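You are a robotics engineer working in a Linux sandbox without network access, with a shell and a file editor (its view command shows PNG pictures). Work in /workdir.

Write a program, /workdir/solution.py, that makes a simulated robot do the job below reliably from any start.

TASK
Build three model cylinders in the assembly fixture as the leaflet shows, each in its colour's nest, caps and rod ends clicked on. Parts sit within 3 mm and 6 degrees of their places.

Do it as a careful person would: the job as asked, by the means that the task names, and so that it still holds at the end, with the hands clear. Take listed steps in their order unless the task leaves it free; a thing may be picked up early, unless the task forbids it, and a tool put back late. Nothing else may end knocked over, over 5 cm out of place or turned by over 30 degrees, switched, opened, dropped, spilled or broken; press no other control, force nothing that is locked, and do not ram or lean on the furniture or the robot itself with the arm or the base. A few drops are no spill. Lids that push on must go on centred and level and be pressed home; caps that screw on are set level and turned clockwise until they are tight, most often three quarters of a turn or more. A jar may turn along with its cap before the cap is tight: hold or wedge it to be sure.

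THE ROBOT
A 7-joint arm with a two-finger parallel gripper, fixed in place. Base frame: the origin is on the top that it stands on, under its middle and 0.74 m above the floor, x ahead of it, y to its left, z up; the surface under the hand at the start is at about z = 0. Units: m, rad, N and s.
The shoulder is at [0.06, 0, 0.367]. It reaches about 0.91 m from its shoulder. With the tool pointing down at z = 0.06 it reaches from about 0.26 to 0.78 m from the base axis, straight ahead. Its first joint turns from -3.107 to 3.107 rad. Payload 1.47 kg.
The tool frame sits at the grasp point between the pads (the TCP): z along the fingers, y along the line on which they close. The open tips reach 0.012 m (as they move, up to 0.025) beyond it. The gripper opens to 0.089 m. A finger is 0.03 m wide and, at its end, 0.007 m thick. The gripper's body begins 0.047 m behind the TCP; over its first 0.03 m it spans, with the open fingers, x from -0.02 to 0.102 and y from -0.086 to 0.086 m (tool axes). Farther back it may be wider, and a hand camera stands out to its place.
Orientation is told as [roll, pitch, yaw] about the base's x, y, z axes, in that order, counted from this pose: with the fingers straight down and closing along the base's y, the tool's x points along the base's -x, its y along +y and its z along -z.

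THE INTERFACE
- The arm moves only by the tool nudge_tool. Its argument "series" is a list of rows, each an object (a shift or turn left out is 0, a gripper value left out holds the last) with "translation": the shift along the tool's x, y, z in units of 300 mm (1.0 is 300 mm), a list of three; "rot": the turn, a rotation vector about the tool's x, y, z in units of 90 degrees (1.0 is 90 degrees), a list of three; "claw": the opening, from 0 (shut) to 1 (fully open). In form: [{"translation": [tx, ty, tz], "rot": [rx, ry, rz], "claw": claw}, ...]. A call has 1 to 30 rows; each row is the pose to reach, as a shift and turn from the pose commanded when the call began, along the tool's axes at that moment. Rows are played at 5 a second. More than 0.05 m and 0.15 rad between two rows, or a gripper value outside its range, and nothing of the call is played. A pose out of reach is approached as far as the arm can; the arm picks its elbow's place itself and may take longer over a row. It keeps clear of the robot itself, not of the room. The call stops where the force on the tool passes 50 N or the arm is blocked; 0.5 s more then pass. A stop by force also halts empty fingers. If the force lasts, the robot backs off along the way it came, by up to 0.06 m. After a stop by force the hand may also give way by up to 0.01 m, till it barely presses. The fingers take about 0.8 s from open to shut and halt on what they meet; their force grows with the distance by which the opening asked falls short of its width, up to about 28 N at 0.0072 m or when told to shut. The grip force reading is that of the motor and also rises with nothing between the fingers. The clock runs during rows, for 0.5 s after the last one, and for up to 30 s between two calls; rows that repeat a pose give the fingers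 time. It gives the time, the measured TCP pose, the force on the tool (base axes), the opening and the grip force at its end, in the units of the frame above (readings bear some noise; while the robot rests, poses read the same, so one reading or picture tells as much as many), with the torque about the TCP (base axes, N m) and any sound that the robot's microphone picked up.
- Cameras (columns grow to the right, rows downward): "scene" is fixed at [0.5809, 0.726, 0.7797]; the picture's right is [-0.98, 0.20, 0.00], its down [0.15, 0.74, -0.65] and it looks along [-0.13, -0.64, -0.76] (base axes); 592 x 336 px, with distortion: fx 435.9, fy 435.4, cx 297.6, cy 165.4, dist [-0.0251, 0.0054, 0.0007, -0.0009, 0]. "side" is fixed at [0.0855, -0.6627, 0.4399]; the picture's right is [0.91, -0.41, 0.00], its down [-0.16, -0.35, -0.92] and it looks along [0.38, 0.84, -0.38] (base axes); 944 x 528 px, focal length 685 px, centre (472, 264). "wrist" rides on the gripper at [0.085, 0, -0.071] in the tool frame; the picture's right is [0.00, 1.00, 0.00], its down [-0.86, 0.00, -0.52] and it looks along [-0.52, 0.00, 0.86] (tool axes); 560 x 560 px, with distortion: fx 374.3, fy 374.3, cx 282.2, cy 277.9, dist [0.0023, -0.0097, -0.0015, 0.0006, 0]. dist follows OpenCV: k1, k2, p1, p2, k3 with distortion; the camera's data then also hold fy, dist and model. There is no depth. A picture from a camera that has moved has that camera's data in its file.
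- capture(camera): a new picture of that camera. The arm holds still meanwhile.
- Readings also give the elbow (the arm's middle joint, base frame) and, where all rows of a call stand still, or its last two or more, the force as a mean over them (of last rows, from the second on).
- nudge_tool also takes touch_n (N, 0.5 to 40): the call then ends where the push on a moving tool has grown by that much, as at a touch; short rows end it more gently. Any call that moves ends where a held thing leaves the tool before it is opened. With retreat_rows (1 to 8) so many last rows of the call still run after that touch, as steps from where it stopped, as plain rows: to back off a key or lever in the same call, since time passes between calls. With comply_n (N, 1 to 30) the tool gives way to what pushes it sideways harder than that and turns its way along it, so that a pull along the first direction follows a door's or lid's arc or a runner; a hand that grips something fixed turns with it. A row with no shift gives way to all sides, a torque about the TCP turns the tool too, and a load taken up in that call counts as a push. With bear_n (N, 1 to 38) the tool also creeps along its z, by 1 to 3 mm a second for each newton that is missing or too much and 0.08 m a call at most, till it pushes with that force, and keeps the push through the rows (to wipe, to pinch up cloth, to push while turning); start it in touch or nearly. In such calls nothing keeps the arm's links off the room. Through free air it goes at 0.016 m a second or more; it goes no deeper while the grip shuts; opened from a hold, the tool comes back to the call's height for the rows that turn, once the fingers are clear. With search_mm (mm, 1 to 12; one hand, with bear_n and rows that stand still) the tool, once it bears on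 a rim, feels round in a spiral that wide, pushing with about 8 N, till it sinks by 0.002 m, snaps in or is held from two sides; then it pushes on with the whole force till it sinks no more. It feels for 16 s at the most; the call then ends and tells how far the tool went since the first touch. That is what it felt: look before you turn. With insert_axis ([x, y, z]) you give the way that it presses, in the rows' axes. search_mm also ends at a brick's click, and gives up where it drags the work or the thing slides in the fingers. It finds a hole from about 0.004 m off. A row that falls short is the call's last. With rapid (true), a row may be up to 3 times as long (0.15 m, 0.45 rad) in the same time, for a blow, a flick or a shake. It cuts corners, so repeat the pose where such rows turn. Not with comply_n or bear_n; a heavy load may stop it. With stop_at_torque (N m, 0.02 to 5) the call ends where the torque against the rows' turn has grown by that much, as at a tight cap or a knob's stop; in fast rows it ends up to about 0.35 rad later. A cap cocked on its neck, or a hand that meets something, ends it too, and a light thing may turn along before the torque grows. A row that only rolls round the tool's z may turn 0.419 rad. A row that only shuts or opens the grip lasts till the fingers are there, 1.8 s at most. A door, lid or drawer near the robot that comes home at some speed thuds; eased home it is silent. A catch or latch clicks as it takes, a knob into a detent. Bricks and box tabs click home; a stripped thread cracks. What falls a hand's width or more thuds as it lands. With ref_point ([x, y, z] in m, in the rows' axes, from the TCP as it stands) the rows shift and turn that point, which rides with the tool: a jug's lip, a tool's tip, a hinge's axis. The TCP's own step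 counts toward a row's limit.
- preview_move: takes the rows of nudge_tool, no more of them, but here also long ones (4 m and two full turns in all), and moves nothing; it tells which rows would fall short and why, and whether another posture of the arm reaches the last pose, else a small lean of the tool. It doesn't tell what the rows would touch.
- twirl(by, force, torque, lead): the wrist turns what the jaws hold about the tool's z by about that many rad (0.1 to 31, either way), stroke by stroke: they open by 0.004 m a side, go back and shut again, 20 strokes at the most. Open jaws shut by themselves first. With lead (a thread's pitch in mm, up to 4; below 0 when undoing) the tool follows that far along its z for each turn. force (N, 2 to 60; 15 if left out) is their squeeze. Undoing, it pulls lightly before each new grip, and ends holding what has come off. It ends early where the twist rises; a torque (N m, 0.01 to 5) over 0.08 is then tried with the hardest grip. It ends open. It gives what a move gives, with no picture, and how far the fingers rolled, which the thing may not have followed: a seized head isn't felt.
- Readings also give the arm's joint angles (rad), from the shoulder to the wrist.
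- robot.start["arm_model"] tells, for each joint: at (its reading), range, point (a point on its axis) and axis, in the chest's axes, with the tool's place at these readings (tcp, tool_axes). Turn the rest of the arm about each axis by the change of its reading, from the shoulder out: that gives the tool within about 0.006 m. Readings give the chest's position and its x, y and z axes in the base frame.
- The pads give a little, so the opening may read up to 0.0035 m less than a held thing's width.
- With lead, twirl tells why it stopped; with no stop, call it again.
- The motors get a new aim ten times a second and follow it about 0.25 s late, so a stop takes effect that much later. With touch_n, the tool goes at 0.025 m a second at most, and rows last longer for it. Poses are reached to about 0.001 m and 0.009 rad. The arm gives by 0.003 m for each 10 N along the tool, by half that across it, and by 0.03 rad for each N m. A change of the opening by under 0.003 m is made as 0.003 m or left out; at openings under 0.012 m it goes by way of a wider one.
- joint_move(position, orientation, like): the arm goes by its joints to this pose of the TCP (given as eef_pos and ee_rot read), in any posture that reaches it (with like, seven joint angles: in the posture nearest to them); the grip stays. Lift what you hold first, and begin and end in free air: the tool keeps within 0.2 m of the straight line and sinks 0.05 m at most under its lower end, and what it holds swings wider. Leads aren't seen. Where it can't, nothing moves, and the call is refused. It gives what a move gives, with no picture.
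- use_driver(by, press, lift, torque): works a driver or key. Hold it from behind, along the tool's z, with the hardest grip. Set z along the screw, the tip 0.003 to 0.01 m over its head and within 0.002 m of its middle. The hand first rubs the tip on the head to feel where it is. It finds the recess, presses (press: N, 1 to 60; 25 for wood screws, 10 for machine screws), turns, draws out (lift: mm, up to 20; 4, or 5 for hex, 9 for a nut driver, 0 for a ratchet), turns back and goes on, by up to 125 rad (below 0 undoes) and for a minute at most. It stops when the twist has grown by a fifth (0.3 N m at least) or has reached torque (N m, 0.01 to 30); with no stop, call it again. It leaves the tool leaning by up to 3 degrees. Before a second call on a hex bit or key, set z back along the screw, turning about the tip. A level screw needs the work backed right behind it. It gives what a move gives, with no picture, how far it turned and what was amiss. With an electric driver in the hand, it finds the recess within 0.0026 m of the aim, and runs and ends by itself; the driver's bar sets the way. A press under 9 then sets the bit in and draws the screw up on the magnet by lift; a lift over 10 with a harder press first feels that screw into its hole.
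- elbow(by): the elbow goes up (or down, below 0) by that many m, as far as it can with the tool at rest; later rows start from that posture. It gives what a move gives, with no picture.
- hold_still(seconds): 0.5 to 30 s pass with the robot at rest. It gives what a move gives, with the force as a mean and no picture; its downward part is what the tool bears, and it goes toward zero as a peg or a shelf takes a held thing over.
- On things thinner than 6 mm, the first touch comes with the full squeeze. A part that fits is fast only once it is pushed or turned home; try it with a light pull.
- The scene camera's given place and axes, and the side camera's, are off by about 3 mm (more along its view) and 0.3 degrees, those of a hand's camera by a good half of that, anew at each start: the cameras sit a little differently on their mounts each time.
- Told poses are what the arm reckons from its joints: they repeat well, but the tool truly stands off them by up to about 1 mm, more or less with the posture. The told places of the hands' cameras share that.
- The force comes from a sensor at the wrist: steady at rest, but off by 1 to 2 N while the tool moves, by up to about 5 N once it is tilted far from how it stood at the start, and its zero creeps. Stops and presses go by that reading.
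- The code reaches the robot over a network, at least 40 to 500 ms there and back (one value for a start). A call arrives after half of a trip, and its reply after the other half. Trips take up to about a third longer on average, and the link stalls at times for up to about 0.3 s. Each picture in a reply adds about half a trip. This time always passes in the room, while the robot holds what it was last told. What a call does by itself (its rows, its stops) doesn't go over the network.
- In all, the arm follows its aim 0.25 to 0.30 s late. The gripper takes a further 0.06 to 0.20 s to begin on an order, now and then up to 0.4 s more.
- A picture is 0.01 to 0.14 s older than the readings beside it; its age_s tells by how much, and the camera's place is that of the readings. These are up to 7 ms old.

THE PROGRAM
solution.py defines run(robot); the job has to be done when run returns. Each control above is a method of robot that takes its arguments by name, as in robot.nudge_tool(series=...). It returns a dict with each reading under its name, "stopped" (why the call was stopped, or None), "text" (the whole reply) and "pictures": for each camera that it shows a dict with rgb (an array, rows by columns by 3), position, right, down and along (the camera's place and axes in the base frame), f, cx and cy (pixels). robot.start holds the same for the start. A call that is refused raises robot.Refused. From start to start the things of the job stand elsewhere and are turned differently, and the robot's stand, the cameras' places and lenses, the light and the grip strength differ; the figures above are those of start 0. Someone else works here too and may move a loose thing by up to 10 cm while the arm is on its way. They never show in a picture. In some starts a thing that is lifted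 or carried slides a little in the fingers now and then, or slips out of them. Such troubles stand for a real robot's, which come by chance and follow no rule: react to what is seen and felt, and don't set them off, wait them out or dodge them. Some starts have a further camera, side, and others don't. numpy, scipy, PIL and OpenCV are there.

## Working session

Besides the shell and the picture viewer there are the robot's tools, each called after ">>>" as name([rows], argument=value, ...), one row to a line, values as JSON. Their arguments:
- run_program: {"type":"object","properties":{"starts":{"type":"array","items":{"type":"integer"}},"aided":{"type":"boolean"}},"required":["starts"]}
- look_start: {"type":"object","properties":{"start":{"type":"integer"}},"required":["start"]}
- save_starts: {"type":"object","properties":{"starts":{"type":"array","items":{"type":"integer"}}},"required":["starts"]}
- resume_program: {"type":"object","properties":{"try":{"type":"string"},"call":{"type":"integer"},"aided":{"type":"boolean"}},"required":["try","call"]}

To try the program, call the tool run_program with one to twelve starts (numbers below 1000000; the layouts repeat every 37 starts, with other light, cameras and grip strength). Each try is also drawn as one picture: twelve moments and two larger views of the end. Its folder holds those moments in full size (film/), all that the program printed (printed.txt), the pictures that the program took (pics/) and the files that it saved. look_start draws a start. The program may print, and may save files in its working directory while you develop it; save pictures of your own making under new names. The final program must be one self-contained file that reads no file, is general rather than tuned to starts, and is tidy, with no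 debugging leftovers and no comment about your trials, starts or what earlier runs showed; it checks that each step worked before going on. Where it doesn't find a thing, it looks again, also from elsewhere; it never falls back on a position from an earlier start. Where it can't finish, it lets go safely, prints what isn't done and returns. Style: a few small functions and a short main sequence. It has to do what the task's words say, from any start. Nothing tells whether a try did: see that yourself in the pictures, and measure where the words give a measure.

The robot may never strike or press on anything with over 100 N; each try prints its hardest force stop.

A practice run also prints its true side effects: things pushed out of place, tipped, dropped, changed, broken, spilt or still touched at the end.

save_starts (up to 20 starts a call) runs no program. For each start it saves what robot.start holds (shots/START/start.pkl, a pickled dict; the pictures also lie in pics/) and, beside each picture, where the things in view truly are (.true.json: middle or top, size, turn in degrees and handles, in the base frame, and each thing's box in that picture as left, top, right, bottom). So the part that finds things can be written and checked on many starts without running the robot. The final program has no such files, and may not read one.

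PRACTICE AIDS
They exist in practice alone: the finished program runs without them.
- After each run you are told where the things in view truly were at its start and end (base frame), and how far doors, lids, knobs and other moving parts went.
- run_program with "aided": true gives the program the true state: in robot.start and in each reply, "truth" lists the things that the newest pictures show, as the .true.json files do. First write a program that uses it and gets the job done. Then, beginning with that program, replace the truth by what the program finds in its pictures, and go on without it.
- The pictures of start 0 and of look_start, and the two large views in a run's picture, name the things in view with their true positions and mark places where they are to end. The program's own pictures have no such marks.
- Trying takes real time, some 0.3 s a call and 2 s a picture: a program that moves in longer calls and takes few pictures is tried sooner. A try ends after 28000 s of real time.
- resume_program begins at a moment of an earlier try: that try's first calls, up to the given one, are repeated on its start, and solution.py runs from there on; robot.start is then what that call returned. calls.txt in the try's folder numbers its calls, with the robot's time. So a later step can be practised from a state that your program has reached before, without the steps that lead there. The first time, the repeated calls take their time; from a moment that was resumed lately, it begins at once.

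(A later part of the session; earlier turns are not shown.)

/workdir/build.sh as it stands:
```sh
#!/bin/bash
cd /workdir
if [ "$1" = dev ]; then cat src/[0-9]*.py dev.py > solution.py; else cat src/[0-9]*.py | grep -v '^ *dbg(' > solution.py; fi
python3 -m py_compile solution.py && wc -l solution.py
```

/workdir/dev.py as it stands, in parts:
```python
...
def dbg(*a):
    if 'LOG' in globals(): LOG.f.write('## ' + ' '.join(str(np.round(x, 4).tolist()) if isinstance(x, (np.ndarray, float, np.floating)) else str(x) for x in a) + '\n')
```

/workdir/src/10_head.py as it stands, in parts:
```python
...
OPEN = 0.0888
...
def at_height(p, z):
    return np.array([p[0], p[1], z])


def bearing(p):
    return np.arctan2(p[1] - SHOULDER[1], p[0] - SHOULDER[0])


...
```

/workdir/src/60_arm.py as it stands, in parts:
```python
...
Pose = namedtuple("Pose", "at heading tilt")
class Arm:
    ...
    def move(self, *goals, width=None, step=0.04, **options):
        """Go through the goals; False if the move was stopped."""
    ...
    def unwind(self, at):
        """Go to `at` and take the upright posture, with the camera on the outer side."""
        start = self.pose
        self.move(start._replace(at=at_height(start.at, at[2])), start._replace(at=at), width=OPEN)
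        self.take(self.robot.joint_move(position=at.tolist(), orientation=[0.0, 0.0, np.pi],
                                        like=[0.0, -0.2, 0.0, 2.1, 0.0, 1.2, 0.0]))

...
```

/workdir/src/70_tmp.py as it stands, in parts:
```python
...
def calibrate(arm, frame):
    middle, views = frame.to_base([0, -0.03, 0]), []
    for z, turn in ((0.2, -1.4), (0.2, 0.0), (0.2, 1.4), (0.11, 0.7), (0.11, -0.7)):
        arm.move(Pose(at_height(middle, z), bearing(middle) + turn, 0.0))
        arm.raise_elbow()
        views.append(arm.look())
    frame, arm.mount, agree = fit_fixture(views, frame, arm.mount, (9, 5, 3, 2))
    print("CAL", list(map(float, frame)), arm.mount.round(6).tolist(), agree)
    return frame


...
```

>>> run_program(starts=[8,11,3])

```text
start 8: the program ran to its end; ended at 42 s after 31 calls; force stops 0; side effects: none; picture: runs/009_start8/film.png
truly, at the start (base frame, m): red housing middle [0.232, 0.396, 0.013], turned 115.0 degrees; large piston middle [0.196, 0.069, 0.024], turned 160.0 degrees; short spring middle [0.536, 0.153, 0.006], turned 80.0 degrees; black housing middle [0.16, 0.43, 0.013], turned 66.0 degrees; small piston middle [0.206, 0.255, 0.024], turned 74.0 degrees; short spring middle [0.646, 0.367, 0.006], turned 15.0 degrees; silver housing middle [0.328, 0.055, 0.013], turned 3.0 degrees; large piston middle [0.322, 0.289, 0.024], turned 92.0 degrees; short spring middle [0.442, 0.316, 0.006], turned 112.0 degrees; blue cap middle [0.642, 0.167, 0.006], turned -65.0 degrees; rod end middle [0.73, 0.173, 0.009], turned 70.0 degrees; blue cap middle [0.311, 0.136, 0.006], turned -120.0 degrees; rod end middle [0.65, -0.019, 0.009], turned -15.0 degrees; blue cap middle [0.538, 0.373, 0.006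], turned 115.0 degrees; rod end middle [0.853, 0.146, 0.009], turned -3.0 degrees
truly, at the end (base frame, m): red housing middle [0.232, 0.396, 0.013], turned 115.0 degrees; large piston middle [0.196, 0.069, 0.024], turned 160.0 degrees; short spring middle [0.536, 0.153, 0.006], turned 80.0 degrees; black housing middle [0.16, 0.43, 0.013], turned 66.0 degrees; small piston middle [0.206, 0.255, 0.024], turned 74.0 degrees; short spring middle [0.646, 0.367, 0.006], turned 15.0 degrees; silver housing middle [0.328, 0.055, 0.013], turned 3.0 degrees; large piston middle [0.322, 0.289, 0.024], turned 92.0 degrees; short spring middle [0.442, 0.316, 0.006], turned 112.0 degrees; blue cap middle [0.642, 0.167, 0.006], turned -65.0 degrees; rod end middle [0.73, 0.173, 0.009], turned 70.0 degrees; blue cap middle [0.311, 0.136, 0.006], turned -120.0 degrees; rod end middle [0.65, -0.019, 0.009], turned -15.0 degrees; blue cap middle [0.538, 0.373, 0.006], turned 115.0 degrees; rod end middle [0.853, 0.146, 0.009], turned -3.0 degrees
CAL [0.45002865034116296, 0.22229801160774446, -0.002475271615954075] [-0.000841, -0.000497, -0.002904, -0.001262, 0.00581, -7.8e-05] 0.99553674

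start 11: the program ran to its end; ended at 43 s after 31 calls; force stops 0; side effects: none; picture: runs/009_start11/film.png
truly, at the start (base frame, m): red housing middle [0.725, -0.171, 0.013], turned 70.0 degrees; large piston middle [0.832, -0.237, 0.024], turned -72.0 degrees; short spring middle [0.301, -0.36, 0.006], turned -79.0 degrees; black housing middle [0.733, -0.373, 0.013], turned 78.0 degrees; small piston middle [0.612, -0.109, 0.024], turned 120.0 degrees; short spring middle [0.357, -0.115, 0.006], turned 78.0 degrees; silver housing middle [0.705, -0.269, 0.013], turned -150.0 degrees; large piston middle [0.595, -0.382, 0.024], turned 162.0 degrees; short spring middle [0.423, -0.278, 0.006], turned 144.0 degrees; blue cap middle [0.479, -0.353, 0.006], turned -5.0 degrees; rod end middle [0.58, -0.164, 0.009], turned 14.0 degrees; blue cap middle [0.285, -0.146, 0.006], turned 47.0 degrees; rod end middle [0.195, -0.187, 0.009], turned -16.0 degrees; blue cap middle [0.181, -0.268, 0.006], turned 102.0 degrees; rod end middle [0.236, -0.355, 0.009], turned -149.0 degrees
truly, at the end (base frame, m): red housing middle [0.725, -0.171, 0.013], turned 70.0 degrees; large piston middle [0.832, -0.237, 0.024], turned -72.0 degrees; short spring middle [0.301, -0.36, 0.006], turned -79.0 degrees; black housing middle [0.733, -0.373, 0.013], turned 78.0 degrees; small piston middle [0.612, -0.109, 0.024], turned 120.0 degrees; short spring middle [0.357, -0.115, 0.006], turned 78.0 degrees; silver housing middle [0.705, -0.269, 0.013], turned -150.0 degrees; large piston middle [0.595, -0.382, 0.024], turned 162.0 degrees; short spring middle [0.423, -0.278, 0.006], turned 144.0 degrees; blue cap middle [0.479, -0.353, 0.006],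 turned -5.0 degrees; rod end middle [0.58, -0.164, 0.009], turned 14.0 degrees; blue cap middle [0.285, -0.146, 0.006], turned 47.0 degrees; rod end middle [0.195, -0.187, 0.009], turned -16.0 degrees; blue cap middle [0.181, -0.268, 0.006], turned 102.0 degrees; rod end middle [0.236, -0.355, 0.009], turned -149.0 degrees
CAL [0.4491484089859671, -0.22291465270619928, 3.1400442762955034] [-0.001668, 0.001306, 0.002682, 0.001605, -0.000608, -0.000509] 0.9736763

start 3: the program ran to its end; ended at 56 s after 32 calls; force stops 0; side effects: none; picture: runs/009_start3/film.png
truly, at the start (base frame, m): red housing middle [0.268, 0.341, 0.013], turned -16.0 degrees; large piston middle [0.152, 0.299, 0.024], turned 73.0 degrees; short spring middle [0.259, 0.289, 0.006], turned 152.0 degrees; black housing middle [0.12, 0.437, 0.013], turned 32.0 degrees; small piston middle [0.359, 0.296, 0.024], turned -130.0 degrees; short spring middle [0.601, 0.139, 0.006], turned -123.0 degrees; silver housing middle [0.253, 0.108, 0.013], turned 157.0 degrees; large piston middle [0.393, 0.087, 0.024], turned -111.0 degrees; short spring middle [0.352, 0.389, 0.006], turned -161.0 degrees; blue cap middle [0.634, 0.283, 0.006], turned -51.0 degrees; rod end middle [0.564, 0.293, 0.009], turned 82.0 degrees; blue cap middle [0.576, 0.014, 0.006], turned -155.0 degrees; rod end middle [0.729, 0.085, 0.009], turned -24.0 degrees; blue cap middle [0.469, 0.309, 0.006], turned -108.0 degrees; rod end middle [0.562, 0.386, 0.009], turned -96.0 degrees
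truly, at the end (base frame, m): red housing middle [0.268, 0.341, 0.013], turned -16.0 degrees; large piston middle [0.152, 0.299, 0.024], turned 73.0 degrees; short spring middle [0.259, 0.289, 0.006], turned 152.0 degrees; black housing middle [0.12, 0.437, 0.013], turned 32.0 degrees; small piston middle [0.359, 0.296, 0.024], turned -130.0 degrees; short spring middle [0.601, 0.139, 0.006], turned -123.0 degrees; silver housing middle [0.253, 0.108, 0.013], turned 157.0 degrees; large piston middle [0.393, 0.087, 0.024], turned -111.0 degrees; short spring middle [0.352, 0.389, 0.006], turned -161.0 degrees; blue cap middle [0.634, 0.283, 0.006], turned -51.0 degrees; rod end middle [0.564, 0.293, 0.009], turned 82.0 degrees; blue cap middle [0.576, 0.014, 0.006], turned -155.0 degrees; rod end middle [0.729, 0.085, 0.009], turned -24.0 degrees; blue cap middle [0.469, 0.309, 0.006], turned -108.0 degrees; rod end middle [0.562, 0.386, 0.009], turned -96.0 degrees
CAL [0.4493489993578184, 0.22264180735533984, -0.00247531233662998] [0.000995, 0.000639, 0.000942, -0.000124, 0.001481, 0.00078] 0.9870968
```

```bash
cd /workdir
ls runs/009_start8; for s in 8 3; do grep -v capture runs/009_start$s/log.txt | sed -E 's/<run<run|<run<<module>//; s/ r\[[^]]*\] F\[[^]]*\] w[^ ]* g[^ ]*//' | cut -c1-200 | awk 'NR<=3 || NR>8'; done
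```

```text
calls.txt
film
film.png
log.txt
pics
printed.txt
solution.py
1 t1.9 nudge move<unwind<find_fixture  p[0.4697, 0.0006, 0.3601] q[-1.628, -1.019, 1.127, 2.1, 0.878, 1.621, 2.407] e[0.1208, 0.235, 0.5401] 
2 t5.4 joint unwind<find_fixture<run {'position': [0.47, 0.0, 0.36], 'orientation': [0.0, 0.0, 3.141592653589793], 'like': [0.0, -0.2, 0.0, 2.1, 0.0, 1.2, 0.0]} p[0.4697, 0.0001, 0.3596] q[-0.016, -0.
3 t6.7 nudge move<find_fixture<run  p[0.4701, 0.0003, 0.3601] q[-0.014, -0.372, 0.01, 2.372, 0.012, 0.941, -0.012] e[0.0031, 0.0012, 0.659] 
15 t25.0 nudge move  p[0.4489, 0.1872, 0.2503] q[0.335, -0.024, 0.115, 2.304, 0.0, 0.864, 0.703] e[0.1011, 0.0199, 0.661] 
16 t26.9 nudge move  p[0.3705, 0.0919, 0.2767] q[0.305, -0.37, -0.017, 2.541, -0.007, 1.056, 0.007] e[0.0061, -0.0179, 0.6591] 
18 t29.2 nudge move  p[0.2115, 0.2115, 0.2974] q[0.648, -0.456, 0.274, 2.515, 0.098, 1.368, -0.108] e[-0.0149, -0.039, 0.652] 
20 t31.4 nudge move  p[0.1206, 0.3494, 0.2694] q[0.874, -0.361, 0.508, 2.532, 0.211, 0.939, -0.166] e[0.001, -0.0299, 0.6568] 
22 t33.8 nudge move  p[0.3237, 0.3205, 0.2596] q[0.565, -0.178, 0.314, 2.466, 0.084, 0.726, -0.07] e[0.049, 0.012, 0.6642] 
24 t35.9 nudge move  p[0.4912, 0.2937, 0.2443] q[0.41, 0.098, 0.185, 2.313, -0.044, 0.389, 0.03] e[0.129, 0.041, 0.6541] 
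26 t37.9 nudge move  p[0.6389, 0.2748, 0.2319] q[0.384, 0.415, 0.045, 2.077, -0.124, 0.024, 0.101] e[0.213, 0.0639, 0.614] 
28 t40.2 nudge move  p[0.6521, 0.0667, 0.2365] q[0.098, 0.29, 0.014, 2.178, -0.023, 0.159, 0.017] e[0.1929, 0.014, 0.633] 
30 t42.2 nudge move  p[0.5099, 0.0742, 0.2535] q[0.105, -0.07, 0.058, 2.41, 0.005, 0.597, -0.005] e[0.0911, 0.006, 0.6629] 
1 t6.3 nudge move<unwind<find_fixture  p[0.2851, 0.1681, 0.3601] q[0.367, -0.71, 0.215, 2.538, 0.148, 1.302, 0.552] e[-0.0861, -0.0438, 0.6229] 
2 t12.3 nudge move<unwind<find_fixture  p[0.4704, -0.0001, 0.3603] q[-0.541, -0.25, 0.494, 2.173, 0.127, 1.192, 3.033] e[0.0489, 0.0349, 0.6621] 
3 t16.6 joint unwind<find_fixture<run {'position': [0.47, 0.0, 0.36], 'orientation': [0.0, 0.0, 3.141592653589793], 'like': [0.0, -0.2, 0.0, 2.1, 0.0, 1.2, 0.0]} p[0.47, 0.0002, 0.3604] q[-0.051, -0.2
14 t34.8 nudge move<calibrate<run  p[0.4509, 0.193, 0.11] q[0.365, 0.309, 0.089, 2.379, -0.073, 0.45, 0.757] e[0.188, 0.054, 0.6301] 
16 t37.0 nudge move  p[0.4507, 0.1927, 0.2499] q[0.344, -0.014, 0.115, 2.293, 0.0, 0.859, 0.698] e[0.1032, 0.022, 0.6611] 
17 t38.9 nudge move  p[0.37, 0.0921, 0.2768] q[0.307, -0.374, -0.019, 2.545, -0.005, 1.054, 0.003] e[0.0049, -0.0181, 0.659] 
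19 t41.6 nudge move  p[0.2103, 0.2132, 0.2974] q[0.651, -0.454, 0.276, 2.513, 0.101, 1.367, -0.106] e[-0.015, -0.0391, 0.6529] 
21 t43.8 nudge move  p[0.1205, 0.3491, 0.2695] q[0.876, -0.358, 0.504, 2.529, 0.215, 0.942, -0.175] e[0.002, -0.029, 0.658] 
23 t46.3 nudge move  p[0.323, 0.3218, 0.2592] q[0.567, -0.173, 0.316, 2.459, 0.08, 0.733, -0.058] e[0.05, 0.0129, 0.6641] 
25 t48.5 nudge move  p[0.4908, 0.2951, 0.2446] q[0.412, 0.099, 0.187, 2.309, -0.042, 0.393, 0.026] e[0.1299, 0.0411, 0.6541] 
27 t50.6 nudge move  p[0.6386, 0.2749, 0.2333] q[0.377, 0.412, 0.054, 2.075, -0.12, 0.031, 0.093] e[0.213, 0.064, 0.6139] 
29 t53.1 nudge move  p[0.652, 0.0673, 0.2369] q[0.099, 0.286, 0.012, 2.182, -0.016, 0.154, 0.012] e[0.193, 0.0141, 0.6331] 
31 t55.2 nudge move  p[0.5099, 0.075, 0.2531] q[0.115, -0.07, 0.051, 2.414, 0.005, 0.59, -0.005] e[0.0909, 0.006, 0.663] 
```

```bash
cd /workdir; python3 - <<'E'
s=open('src/60_arm.py').read()
s=s.replace('''        self.move(start._replace(at=at_height(start.at, at[2])), start._replace(at=at), width=OPEN)
''','''        self.move(start._replace(at=at_height(start.at, at[2])),
                  Pose(at, start.heading + bearing(at) - bearing(start.at), 0.0), width=OPEN)
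''')
open('src/60_arm.py','w').write(s)
s=open('src/70_tmp.py').read()
s=s.replace('print("CAL"','dbg("CAL"')
open('src/70_tmp.py','w').write(s)
E
./build.sh dev
```

```text
386 solution.py
```

>>> run_program(starts=[0,2,4,7,10,12,17,18,19])

```text
start 0: the program ran to its end; ended at 47 s after 31 calls; force stops 0; side effects: none; picture: runs/010_start0/film.png
truly, at the start (base frame, m): red housing middle [0.704, 0.234, 0.013], turned -140.0 degrees; large piston middle [0.358, 0.404, 0.024], turned -178.0 degrees; short spring middle [0.233, -0.001, 0.006], turned -58.0 degrees; black housing middle [0.528, 0.289, 0.013], turned -172.0 degrees; small piston middle [0.41, 0.202, 0.024], turned 101.0 degrees; short spring middle [0.755, 0.185, 0.006], turned -48.0 degrees; silver housing middle [0.57, 0.09, 0.013], turned -150.0 degrees; large piston middle [0.613, 0.243, 0.024], turned 103.0 degrees; short spring middle [0.353, 0.224, 0.006], turned -114.0 degrees; blue cap middle [0.505, 0.017, 0.006], turned -101.0 degrees; rod end middle [0.155, -0.121, 0.009], turned -47.0 degrees; blue cap middle [0.346, -0.039, 0.006], turned 166.0 degrees; rod end middle [0.448, -0.071, 0.009], turned 144.0 degrees; blue cap middle [0.388, -0.137, 0.006], turned -88.0 degrees; rod end middle [0.296, 0.081, 0.009], turned 173.0 degrees
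truly, at the end (base frame, m): red housing middle [0.704, 0.234, 0.013], turned -140.0 degrees; large piston middle [0.358, 0.404, 0.024], turned -178.0 degrees; short spring middle [0.233, -0.001, 0.006], turned -58.0 degrees; black housing middle [0.528, 0.289, 0.013], turned -172.0 degrees; small piston middle [0.41, 0.202, 0.024], turned 101.0 degrees; short spring middle [0.755, 0.185, 0.006], turned -48.0 degrees; silver housing middle [0.57, 0.09, 0.013], turned -150.0 degrees; large piston middle [0.613, 0.243, 0.024], turned 103.0 degrees; short spring middle [0.353, 0.224, 0.006], turned -114.0 degrees; blue cap middle [0.505, 0.017, 0.006], turned -101.0 degrees; rod end middle [0.155, -0.121, 0.009], turned -47.0 degrees; blue cap middle [0.346, -0.039, 0.006], turned 166.0 degrees; rod end middle [0.448, -0.071, 0.009], turned 144.0 degrees; blue cap middle [0.388, -0.137, 0.006], turned -88.0 degrees; rod end middle [0.296, 0.081, 0.009], turned 173.0 degrees

start 2: the program ran to its end; ended at 41 s after 31 calls; force stops 0; side effects: none; picture: runs/010_start2/film.png
truly, at the start (base frame, m): red housing middle [0.422, 0.112, 0.013], turned -62.0 degrees; large piston middle [0.676, 0.336, 0.024], turned 13.0 degrees; short spring middle [0.832, 0.06, 0.006], turned -85.0 degrees; black housing middle [0.525, 0.087, 0.013], turned -155.0 degrees; small piston middle [0.608, 0.244, 0.024], turned -140.0 degrees; short spring middle [0.32, 0.307, 0.006], turned -162.0 degrees; silver housing middle [0.69, 0.093, 0.013], turned -62.0 degrees; large piston middle [0.544, 0.016, 0.024], turned -151.0 degrees; short spring middle [0.46, 0.032, 0.006], turned 29.0 degrees; blue cap middle [0.508, 0.257, 0.006], turned 83.0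 degrees; rod end middle [0.309, 0.093, 0.009], turned 2.0 degrees; blue cap middle [0.238, 0.127, 0.006], turned -26.0 degrees; rod end middle [0.251, 0.317, 0.009], turned -127.0 degrees; blue cap middle [0.381, 0.278, 0.006], turned -66.0 degrees; rod end middle [0.168, 0.066, 0.009], turned -21.0 degrees; leaflet middle [0.45, -0.136, 0.133], turned 180.0 degrees
truly, at the end (base frame, m): red housing middle [0.422, 0.112, 0.013], turned -62.0 degrees; large piston middle [0.676, 0.336, 0.024], turned 13.0 degrees; black housing middle [0.525, 0.087, 0.013], turned -155.0 degrees; small piston middle [0.608, 0.244, 0.024], turned -140.0 degrees; short spring middle [0.32, 0.307, 0.006], turned -162.0 degrees; silver housing middle [0.69, 0.093, 0.013], turned -62.0 degrees; large piston middle [0.544, 0.016, 0.024], turned -151.0 degrees; short spring middle [0.46, 0.032, 0.006], turned 29.0 degrees; blue cap middle [0.508, 0.257, 0.006], turned 83.0 degrees; rod end middle [0.309, 0.093, 0.009], turned 2.0 degrees; blue cap middle [0.238, 0.127, 0.006], turned -26.0 degrees; rod end middle [0.251, 0.317, 0.009], turned -127.0 degrees; blue cap middle [0.381, 0.278, 0.006], turned -66.0 degrees; rod end middle [0.168, 0.066, 0.009], turned -21.0 degrees

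start 4: the program ran to its end; ended at 45 s after 31 calls; force stops 0; side effects: none; picture: runs/010_start4/film.png
truly, at the start (base frame, m): red housing middle [0.758, 0.136, 0.013], turned 157.0 degrees; large piston middle [0.679, 0.141, 0.024], turned -174.0 degrees; short spring middle [0.552, 0.238, 0.006], turned 10.0 degrees; black housing middle [0.71, 0.238, 0.013], turned 112.0 degrees; small piston middle [0.548, 0.082, 0.024], turned 92.0 degrees; short spring middle [0.629, 0.241, 0.006], turned -99.0 degrees; silver housing middle [0.55, 0.292, 0.013], turned -96.0 degrees; large piston middle [0.653, 0.314, 0.024], turned -53.0 degrees; short spring middle [0.389, 0.447, 0.006], turned -92.0 degrees; blue cap middle [0.441, 0.022, 0.006], turned -72.0 degrees; rod end middle [0.37, 0.293, 0.009], turned -50.0 degrees; blue cap middle [0.464, 0.319, 0.006], turned -98.0 degrees; rod end middle [0.458, 0.378, 0.009], turned 12.0 degrees; blue cap middle [0.251, 0.103, 0.006], turned -139.0 degrees; rod end middle [0.166, 0.174, 0.009], turned 34.0 degrees; leaflet middle [0.45, -0.136, 0.133], turned -180.0 degrees
truly, at the end (base frame, m): red housing middle [0.758, 0.136, 0.013], turned 157.0 degrees; large piston middle [0.679, 0.141, 0.024], turned -174.0 degrees; short spring middle [0.552, 0.238, 0.006], turned 10.0 degrees; black housing middle [0.71, 0.238, 0.013], turned 112.0 degrees; small piston middle [0.548, 0.082, 0.024], turned 92.0 degrees; short spring middle [0.629, 0.241, 0.006], turned -99.0 degrees; silver housing middle [0.55, 0.292, 0.013], turned -96.0 degrees; large piston middle [0.653, 0.314, 0.024], turned -53.0 degrees; short spring middle [0.389, 0.447, 0.006], turned -92.0 degrees; blue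 cap middle [0.441, 0.022, 0.006], turned -72.0 degrees; rod end middle [0.37, 0.293, 0.009], turned -50.0 degrees; blue cap middle [0.464, 0.319, 0.006], turned -98.0 degrees; rod end middle [0.458, 0.378, 0.009], turned 12.0 degrees; blue cap middle [0.251, 0.103, 0.006], turned -139.0 degrees; rod end middle [0.166, 0.174, 0.009], turned 34.0 degrees

start 7: the program ran to its end; ended at 46 s after 31 calls; force stops 0; side effects: none; picture: runs/010_start7/film.png
truly, at the start (base frame, m): red housing middle [0.721, 0.166, 0.013], turned -120.0 degrees; large piston middle [0.441, 0.197, 0.024], turned -159.0 degrees; short spring middle [0.602, 0.455, 0.006], turned -79.0 degrees; black housing middle [0.747, 0.387, 0.013], turned -13.0 degrees; small piston middle [0.736, 0.242, 0.024], turned 18.0 degrees; short spring middle [0.578, 0.032, 0.006], turned -10.0 degrees; silver housing middle [0.34, 0.068, 0.013], turned -29.0 degrees; large piston middle [0.843, 0.285, 0.024], turned 76.0 degrees; short spring middle [0.488, -0.024, 0.006], turned 3.0 degrees; blue cap middle [0.554, 0.242, 0.006], turned -160.0 degrees; rod end middle [0.345, -0.088, 0.009], turned -65.0 degrees; blue cap middle [0.321, 0.001, 0.006], turned -137.0 degrees; rod end middle [0.431, -0.141, 0.009], turned 91.0 degrees; blue cap middle [0.198, -0.033, 0.006], turned 151.0 degrees; rod end middle [0.399, 0.104, 0.009], turned 100.0 degrees
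truly, at the end (base frame, m): red housing middle [0.721, 0.166, 0.013], turned -120.0 degrees; large piston middle [0.441, 0.197, 0.024], turned -159.0 degrees; short spring middle [0.602, 0.455, 0.006], turned -79.0 degrees; black housing middle [0.747, 0.387, 0.013], turned -13.0 degrees; small piston middle [0.736, 0.242, 0.024], turned 18.0 degrees; short spring middle [0.578, 0.032, 0.006], turned -10.0 degrees; silver housing middle [0.34, 0.068, 0.013], turned -29.0 degrees; large piston middle [0.843, 0.285, 0.024], turned 76.0 degrees; short spring middle [0.488, -0.024, 0.006], turned 3.0 degrees; blue cap middle [0.554, 0.242, 0.006], turned -160.0 degrees; rod end middle [0.345, -0.088, 0.009], turned -65.0 degrees; blue cap middle [0.321, 0.001, 0.006], turned -137.0 degrees; rod end middle [0.431, -0.141, 0.009], turned 91.0 degrees; blue cap middle [0.198, -0.033, 0.006], turned 151.0 degrees; rod end middle [0.399, 0.104, 0.009], turned 100.0 degrees

start 10: the program ran to its end; ended at 41 s after 31 calls; force stops 0; side effects: none; picture: runs/010_start10/film.png
truly, at the start (base frame, m): red housing middle [0.672, 0.099, 0.013], turned 159.0 degrees; large piston middle [0.614, 0.45, 0.024], turned -30.0 degrees; short spring middle [0.331, -0.119, 0.006], turned -107.0 degrees; black housing middle [0.729, 0.238, 0.013], turned -1.0 degrees; small piston middle [0.871, 0.22, 0.024], turned -36.0 degrees; short spring middle [0.671, 0.281, 0.006], turned 174.0 degrees; silver housing middle [0.554, 0.335, 0.013], turned 63.0 degrees; large piston middle [0.523, 0.403, 0.024], turned 124.0 degrees; short spring middle [0.545, 0.016, 0.006], turned -89.0 degrees; blue cap middle [0.351, 0.227, 0.006], turned -97.0 degrees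; rod end middle [0.423, 0.197, 0.009], turned -94.0 degrees; blue cap middle [0.457, -0.05, 0.006], turned -85.0 degrees; rod end middle [0.293, 0.034, 0.009], turned 41.0 degrees; blue cap middle [0.418, -0.121, 0.006], turned -177.0 degrees; rod end middle [0.5, 0.04, 0.009], turned 14.0 degrees
truly, at the end (base frame, m): red housing middle [0.672, 0.099, 0.013], turned 159.0 degrees; large piston middle [0.614, 0.45, 0.024], turned -30.0 degrees; short spring middle [0.331, -0.119, 0.006], turned -107.0 degrees; black housing middle [0.729, 0.238, 0.013], turned -1.0 degrees; small piston middle [0.871, 0.22, 0.024], turned -36.0 degrees; short spring middle [0.671, 0.281, 0.006], turned 174.0 degrees; silver housing middle [0.554, 0.335, 0.013], turned 63.0 degrees; large piston middle [0.523, 0.403, 0.024], turned 124.0 degrees; short spring middle [0.545, 0.016, 0.006], turned -89.0 degrees; blue cap middle [0.351, 0.227, 0.006], turned -97.0 degrees; rod end middle [0.423, 0.197, 0.009], turned -94.0 degrees; blue cap middle [0.457, -0.05, 0.006], turned -85.0 degrees; rod end middle [0.293, 0.034, 0.009], turned 41.0 degrees; blue cap middle [0.418, -0.121, 0.006], turned -177.0 degrees; rod end middle [0.5, 0.04, 0.009], turned 14.0 degrees

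start 12: the program ran to its end; ended at 48 s after 32 calls; force stops 0; side effects: none; picture: runs/010_start12/film.png
truly, at the start (base frame, m): red housing middle [0.573, 0.092, 0.013], turned -23.0 degrees; large piston middle [0.766, 0.022, 0.024], turned 141.0 degrees; short spring middle [0.476, -0.154, 0.006], turned -118.0 degrees; black housing middle [0.324, 0.128, 0.013], turned -156.0 degrees; small piston middle [0.612, 0.165, 0.024], turned 23.0 degrees; short spring middle [0.626, 0.303, 0.006], turned -18.0 degrees; silver housing middle [0.438, 0.182, 0.013], turned -167.0 degrees; large piston middle [0.765, 0.146, 0.024], turned -164.0 degrees; short spring middle [0.607, -0.001, 0.006], turned -89.0 degrees; blue cap middle [0.468, -0.004, 0.006], turned -141.0 degrees; rod end middle [0.249, -0.137, 0.009], turned -115.0 degrees; blue cap middle [0.425, -0.093, 0.006], turned -136.0 degrees; rod end middle [0.495, -0.074, 0.009], turned 67.0 degrees; blue cap middle [0.271, -0.262, 0.006], turned -25.0 degrees; rod end middle [0.406, -0.201, 0.009], turned 41.0 degrees; leaflet middle [0.621, -0.204, 0.133], turned -135.0 degrees
truly, at the end (base frame, m): red housing middle [0.573, 0.092, 0.013], turned -23.0 degrees; large piston middle [0.766, 0.022, 0.024], turned 141.0 degrees; short spring middle [0.476, -0.154, 0.006], turned -118.0 degrees; black housing middle [0.324, 0.128, 0.013], turned -156.0 degrees; small piston middle [0.612, 0.165, 0.024], turned 23.0 degrees; short spring middle [0.626, 0.303, 0.006], turned -18.0 degrees; silver housing middle [0.438, 0.182, 0.013], turned -167.0 degrees; large piston middle [0.765, 0.146, 0.024], turned -164.0 degrees; short spring middle [0.607, -0.001, 0.006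], turned -89.0 degrees; blue cap middle [0.468, -0.004, 0.006], turned -141.0 degrees; rod end middle [0.249, -0.137, 0.009], turned -115.0 degrees; blue cap middle [0.425, -0.093, 0.006], turned -136.0 degrees; rod end middle [0.495, -0.074, 0.009], turned 67.0 degrees; blue cap middle [0.271, -0.262, 0.006], turned -25.0 degrees; rod end middle [0.406, -0.201, 0.009], turned 41.0 degrees; leaflet middle [0.621, -0.204, 0.133], turned -135.0 degrees

start 17: the program ran to its end; ended at 44 s after 31 calls; force stops 0; side effects: none; picture: runs/010_start17/film.png
truly, at the start (base frame, m): red housing middle [0.616, 0.304, 0.013], turned -16.0 degrees; large piston middle [0.502, 0.384, 0.024], turned 143.0 degrees; short spring middle [0.4, 0.281, 0.006], turned 105.0 degrees; black housing middle [0.811, 0.22, 0.013], turned -97.0 degrees; small piston middle [0.519, 0.321, 0.024], turned 162.0 degrees; short spring middle [0.369, 0.218, 0.006], turned -132.0 degrees; silver housing middle [0.661, 0.217, 0.013], turned 23.0 degrees; large piston middle [0.431, 0.331, 0.024], turned 111.0 degrees; short spring middle [0.528, 0.179, 0.006], turned 43.0 degrees; blue cap middle [0.435, 0.036, 0.006], turned -152.0 degrees; rod end middle [0.321, -0.051, 0.009], turned 85.0 degrees; blue cap middle [0.215, 0.148, 0.006], turned 115.0 degrees; rod end middle [0.301, 0.204, 0.009], turned 123.0 degrees; blue cap middle [0.29, 0.321, 0.006], turned -165.0 degrees; rod end middle [0.396, -0.016, 0.009], turned -36.0 degrees; leaflet middle [0.599, -0.066, 0.133], turned -133.0 degrees
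truly, at the end (base frame, m): red housing middle [0.616, 0.304, 0.013], turned -16.0 degrees; large piston middle [0.502, 0.384, 0.024], turned 143.0 degrees; short spring middle [0.4, 0.281, 0.006], turned 105.0 degrees; black housing middle [0.811, 0.22, 0.013], turned -97.0 degrees; small piston middle [0.519, 0.321, 0.024], turned 162.0 degrees; short spring middle [0.369, 0.218, 0.006], turned -132.0 degrees; silver housing middle [0.661, 0.217, 0.013], turned 23.0 degrees; large piston middle [0.431, 0.331, 0.024], turned 111.0 degrees; short spring middle [0.528, 0.179, 0.006], turned 43.0 degrees; blue cap middle [0.435, 0.036, 0.006], turned -152.0 degrees; rod end middle [0.321, -0.051, 0.009], turned 85.0 degrees; blue cap middle [0.215, 0.148, 0.006], turned 115.0 degrees; rod end middle [0.301, 0.204, 0.009], turned 123.0 degrees; blue cap middle [0.29, 0.321, 0.006], turned -165.0 degrees; rod end middle [0.396, -0.016, 0.009], turned -36.0 degrees

start 18: the program ran to its end; ended at 64 s after 37 calls; force stops 0; side effects: none; picture: runs/010_start18/film.png
truly, at the start (base frame, m): red housing middle [0.391, -0.377, 0.013], turned 157.0 degrees; large piston middle [0.649, -0.281, 0.024], turned 15.0 degrees; short spring middle [0.656, -0.375, 0.006], turned -138.0 degrees; black housing middle [0.38, -0.056, 0.013], turned -124.0 degrees; small piston middle [0.318, -0.142, 0.024], turned 36.0 degrees; short spring middle [0.594, -0.275, 0.006], turned -123.0 degrees; silver housing middle [0.534, -0.167, 0.013], turned -128.0 degrees; large piston middle [0.226, -0.297, 0.024], turned -156.0 degrees; short spring middle [0.361, -0.322, 0.006], turned 10.0 degrees; blue cap middle [0.141, -0.366, 0.006], turned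 -121.0 degrees; rod end middle [0.151, 0.011, 0.009], turned -28.0 degrees; blue cap middle [0.106, -0.224, 0.006], turned 126.0 degrees; rod end middle [0.193, -0.035, 0.009], turned 23.0 degrees; blue cap middle [0.003, -0.4, 0.006], turned 35.0 degrees; rod end middle [0.318, -0.283, 0.009], turned -75.0 degrees
truly, at the end (base frame, m): red housing middle [0.391, -0.377, 0.013], turned 157.0 degrees; large piston middle [0.649, -0.281, 0.024], turned 15.0 degrees; short spring middle [0.656, -0.375, 0.006], turned -138.0 degrees; black housing middle [0.38, -0.056, 0.013], turned -124.0 degrees; small piston middle [0.318, -0.142, 0.024], turned 36.0 degrees; short spring middle [0.594, -0.275, 0.006], turned -123.0 degrees; silver housing middle [0.534, -0.167, 0.013], turned -128.0 degrees; large piston middle [0.226, -0.297, 0.024], turned -156.0 degrees; short spring middle [0.361, -0.322, 0.006], turned 10.0 degrees; blue cap middle [0.141, -0.366, 0.006], turned -121.0 degrees; rod end middle [0.151, 0.011, 0.009], turned -28.0 degrees; blue cap middle [0.106, -0.224, 0.006], turned 126.0 degrees; rod end middle [0.193, -0.035, 0.009], turned 23.0 degrees; blue cap middle [0.003, -0.4, 0.006], turned 35.0 degrees; rod end middle [0.318, -0.283, 0.009], turned -75.0 degrees

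start 19: the program ran to its end; ended at 44 s after 32 calls; force stops 0; side effects: none; picture: runs/010_start19/film.png
truly, at the start (base frame, m): red housing middle [0.704, 0.169, 0.013], turned 82.0 degrees; large piston middle [0.71, 0.262, 0.024], turned 155.0 degrees; short spring middle [0.56, 0.051, 0.006], turned -9.0 degrees; black housing middle [0.324, 0.259, 0.013], turned 28.0 degrees; small piston middle [0.47, 0.283, 0.024], turned -99.0 degrees; short spring middle [0.561, 0.12, 0.006], turned 17.0 degrees; silver housing middle [0.607, 0.25, 0.013], turned -146.0 degrees; large piston middle [0.428, 0.397, 0.024], turned -135.0 degrees; short spring middle [0.291, 0.002, 0.006], turned 126.0 degrees; blue cap middle [0.437, 0.215, 0.006], turned 14.0 degrees; rod end middle [0.368, -0.185, 0.009], turned 0.0 degrees; blue cap middle [0.353, 0.111, 0.006], turned 87.0 degrees; rod end middle [0.461, -0.048, 0.009], turned -32.0 degrees; blue cap middle [0.455, -0.256, 0.006], turned 43.0 degrees; rod end middle [0.287, -0.075, 0.009], turned -110.0 degrees; leaflet middle [0.682, -0.112, 0.133], turned -137.0 degrees
truly, at the end (base frame, m): red housing middle [0.704, 0.169, 0.013], turned 82.0 degrees; large piston middle [0.71, 0.262, 0.024], turned 155.0 degrees; short spring middle [0.56, 0.051, 0.006], turned -9.0 degrees; black housing middle [0.324, 0.259, 0.013], turned 28.0 degrees; small piston middle [0.47, 0.283, 0.024], turned -99.0 degrees; short spring middle [0.561, 0.12, 0.006], turned 17.0 degrees; silver housing middle [0.607, 0.25, 0.013], turned -146.0 degrees; large piston middle [0.428, 0.397, 0.024], turned -135.0 degrees; short spring middle [0.291, 0.002, 0.006], turned 126.0 degrees; blue cap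 middle [0.437, 0.215, 0.006], turned 14.0 degrees; rod end middle [0.368, -0.185, 0.009], turned 0.0 degrees; blue cap middle [0.353, 0.111, 0.006], turned 87.0 degrees; rod end middle [0.461, -0.048, 0.009], turned -32.0 degrees; blue cap middle [0.455, -0.256, 0.006], turned 43.0 degrees; rod end middle [0.287, -0.075, 0.009], turned -110.0 degrees
```

```bash
cd /workdir && ls && cat build.sh dev.py && wc -l src/*
```

```text
__pycache__
base.py
build.sh
cam.py
dev.py
mont.py
pics
runs
shots
solution.py
src
start0
t1.py
t2.py
t3.py
tr.py
vis.py
#!/bin/bash
cd /workdir
if [ "$1" = dev ]; then cat src/[0-9]*.py dev.py > solution.py; else cat src/[0-9]*.py | grep -v '^ *dbg(' > solution.py; fi
python3 -m py_compile solution.py && wc -l solution.py


_run = run
class _Log:
    def __init__(s, robot):
        s._r = robot; s.start = robot.start; s.Refused = robot.Refused; s.f = open('log.txt', 'w'); s.n = 0; s.k = 0
    def __getattr__(s, name):
        fn = getattr(s._r, name)
        def call(**kw):
            import sys
            r = fn(**kw); s.n += 1
            who = '<'.join(f.f_code.co_name for f in (sys._getframe(1), sys._getframe(2), sys._getframe(3)))
            o = {k: v for k, v in kw.items() if k != 'series'}
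            if 'eef_pos' in r:
                extra = [l[:110] for l in r['text'].split('\n') if l.split(':')[0] not in ('clock','eef_pos','ee_rot','ft_force','ft_torque','gripper_width','grasp_force','joint angles','elbow',"joints allow a turn about the tool's z of",'chest position','chest axes','mean force','stops so far')]
                s.f.write(f"{s.n} t{r['clock']} {name[:5]} {who} {o or ''} p{r['eef_pos']} r{r['ee_rot']} F{r['ft_force']} w{r['gripper_width']} g{r['grasp_force']} q{r['joint angles']} e{r['elbow']} {extra or ''}\n")
            else:
                if name == 'capture': s.k += 1
                s.f.write(f"{s.n} {name} #{s.k} {who} {o or ''} {r['text'][:150]}\n")
            s.f.flush(); s.last = r
            return r
        return call
def run(robot):
    global LOG
    LOG = _Log(robot)
    _run(LOG)
def dbg(*a):
    if 'LOG' in globals(): LOG.f.write('## ' + ' '.join(str(np.round(x, 4).tolist()) if isinstance(x, (np.ndarray, float, np.floating)) else str(x) for x in a) + '\n')
  106 src/10_head.py
   76 src/20_view.py
   56 src/30_fixture.py
   82 src/60_arm.py
   38 src/70_tmp.py
  358 total
```

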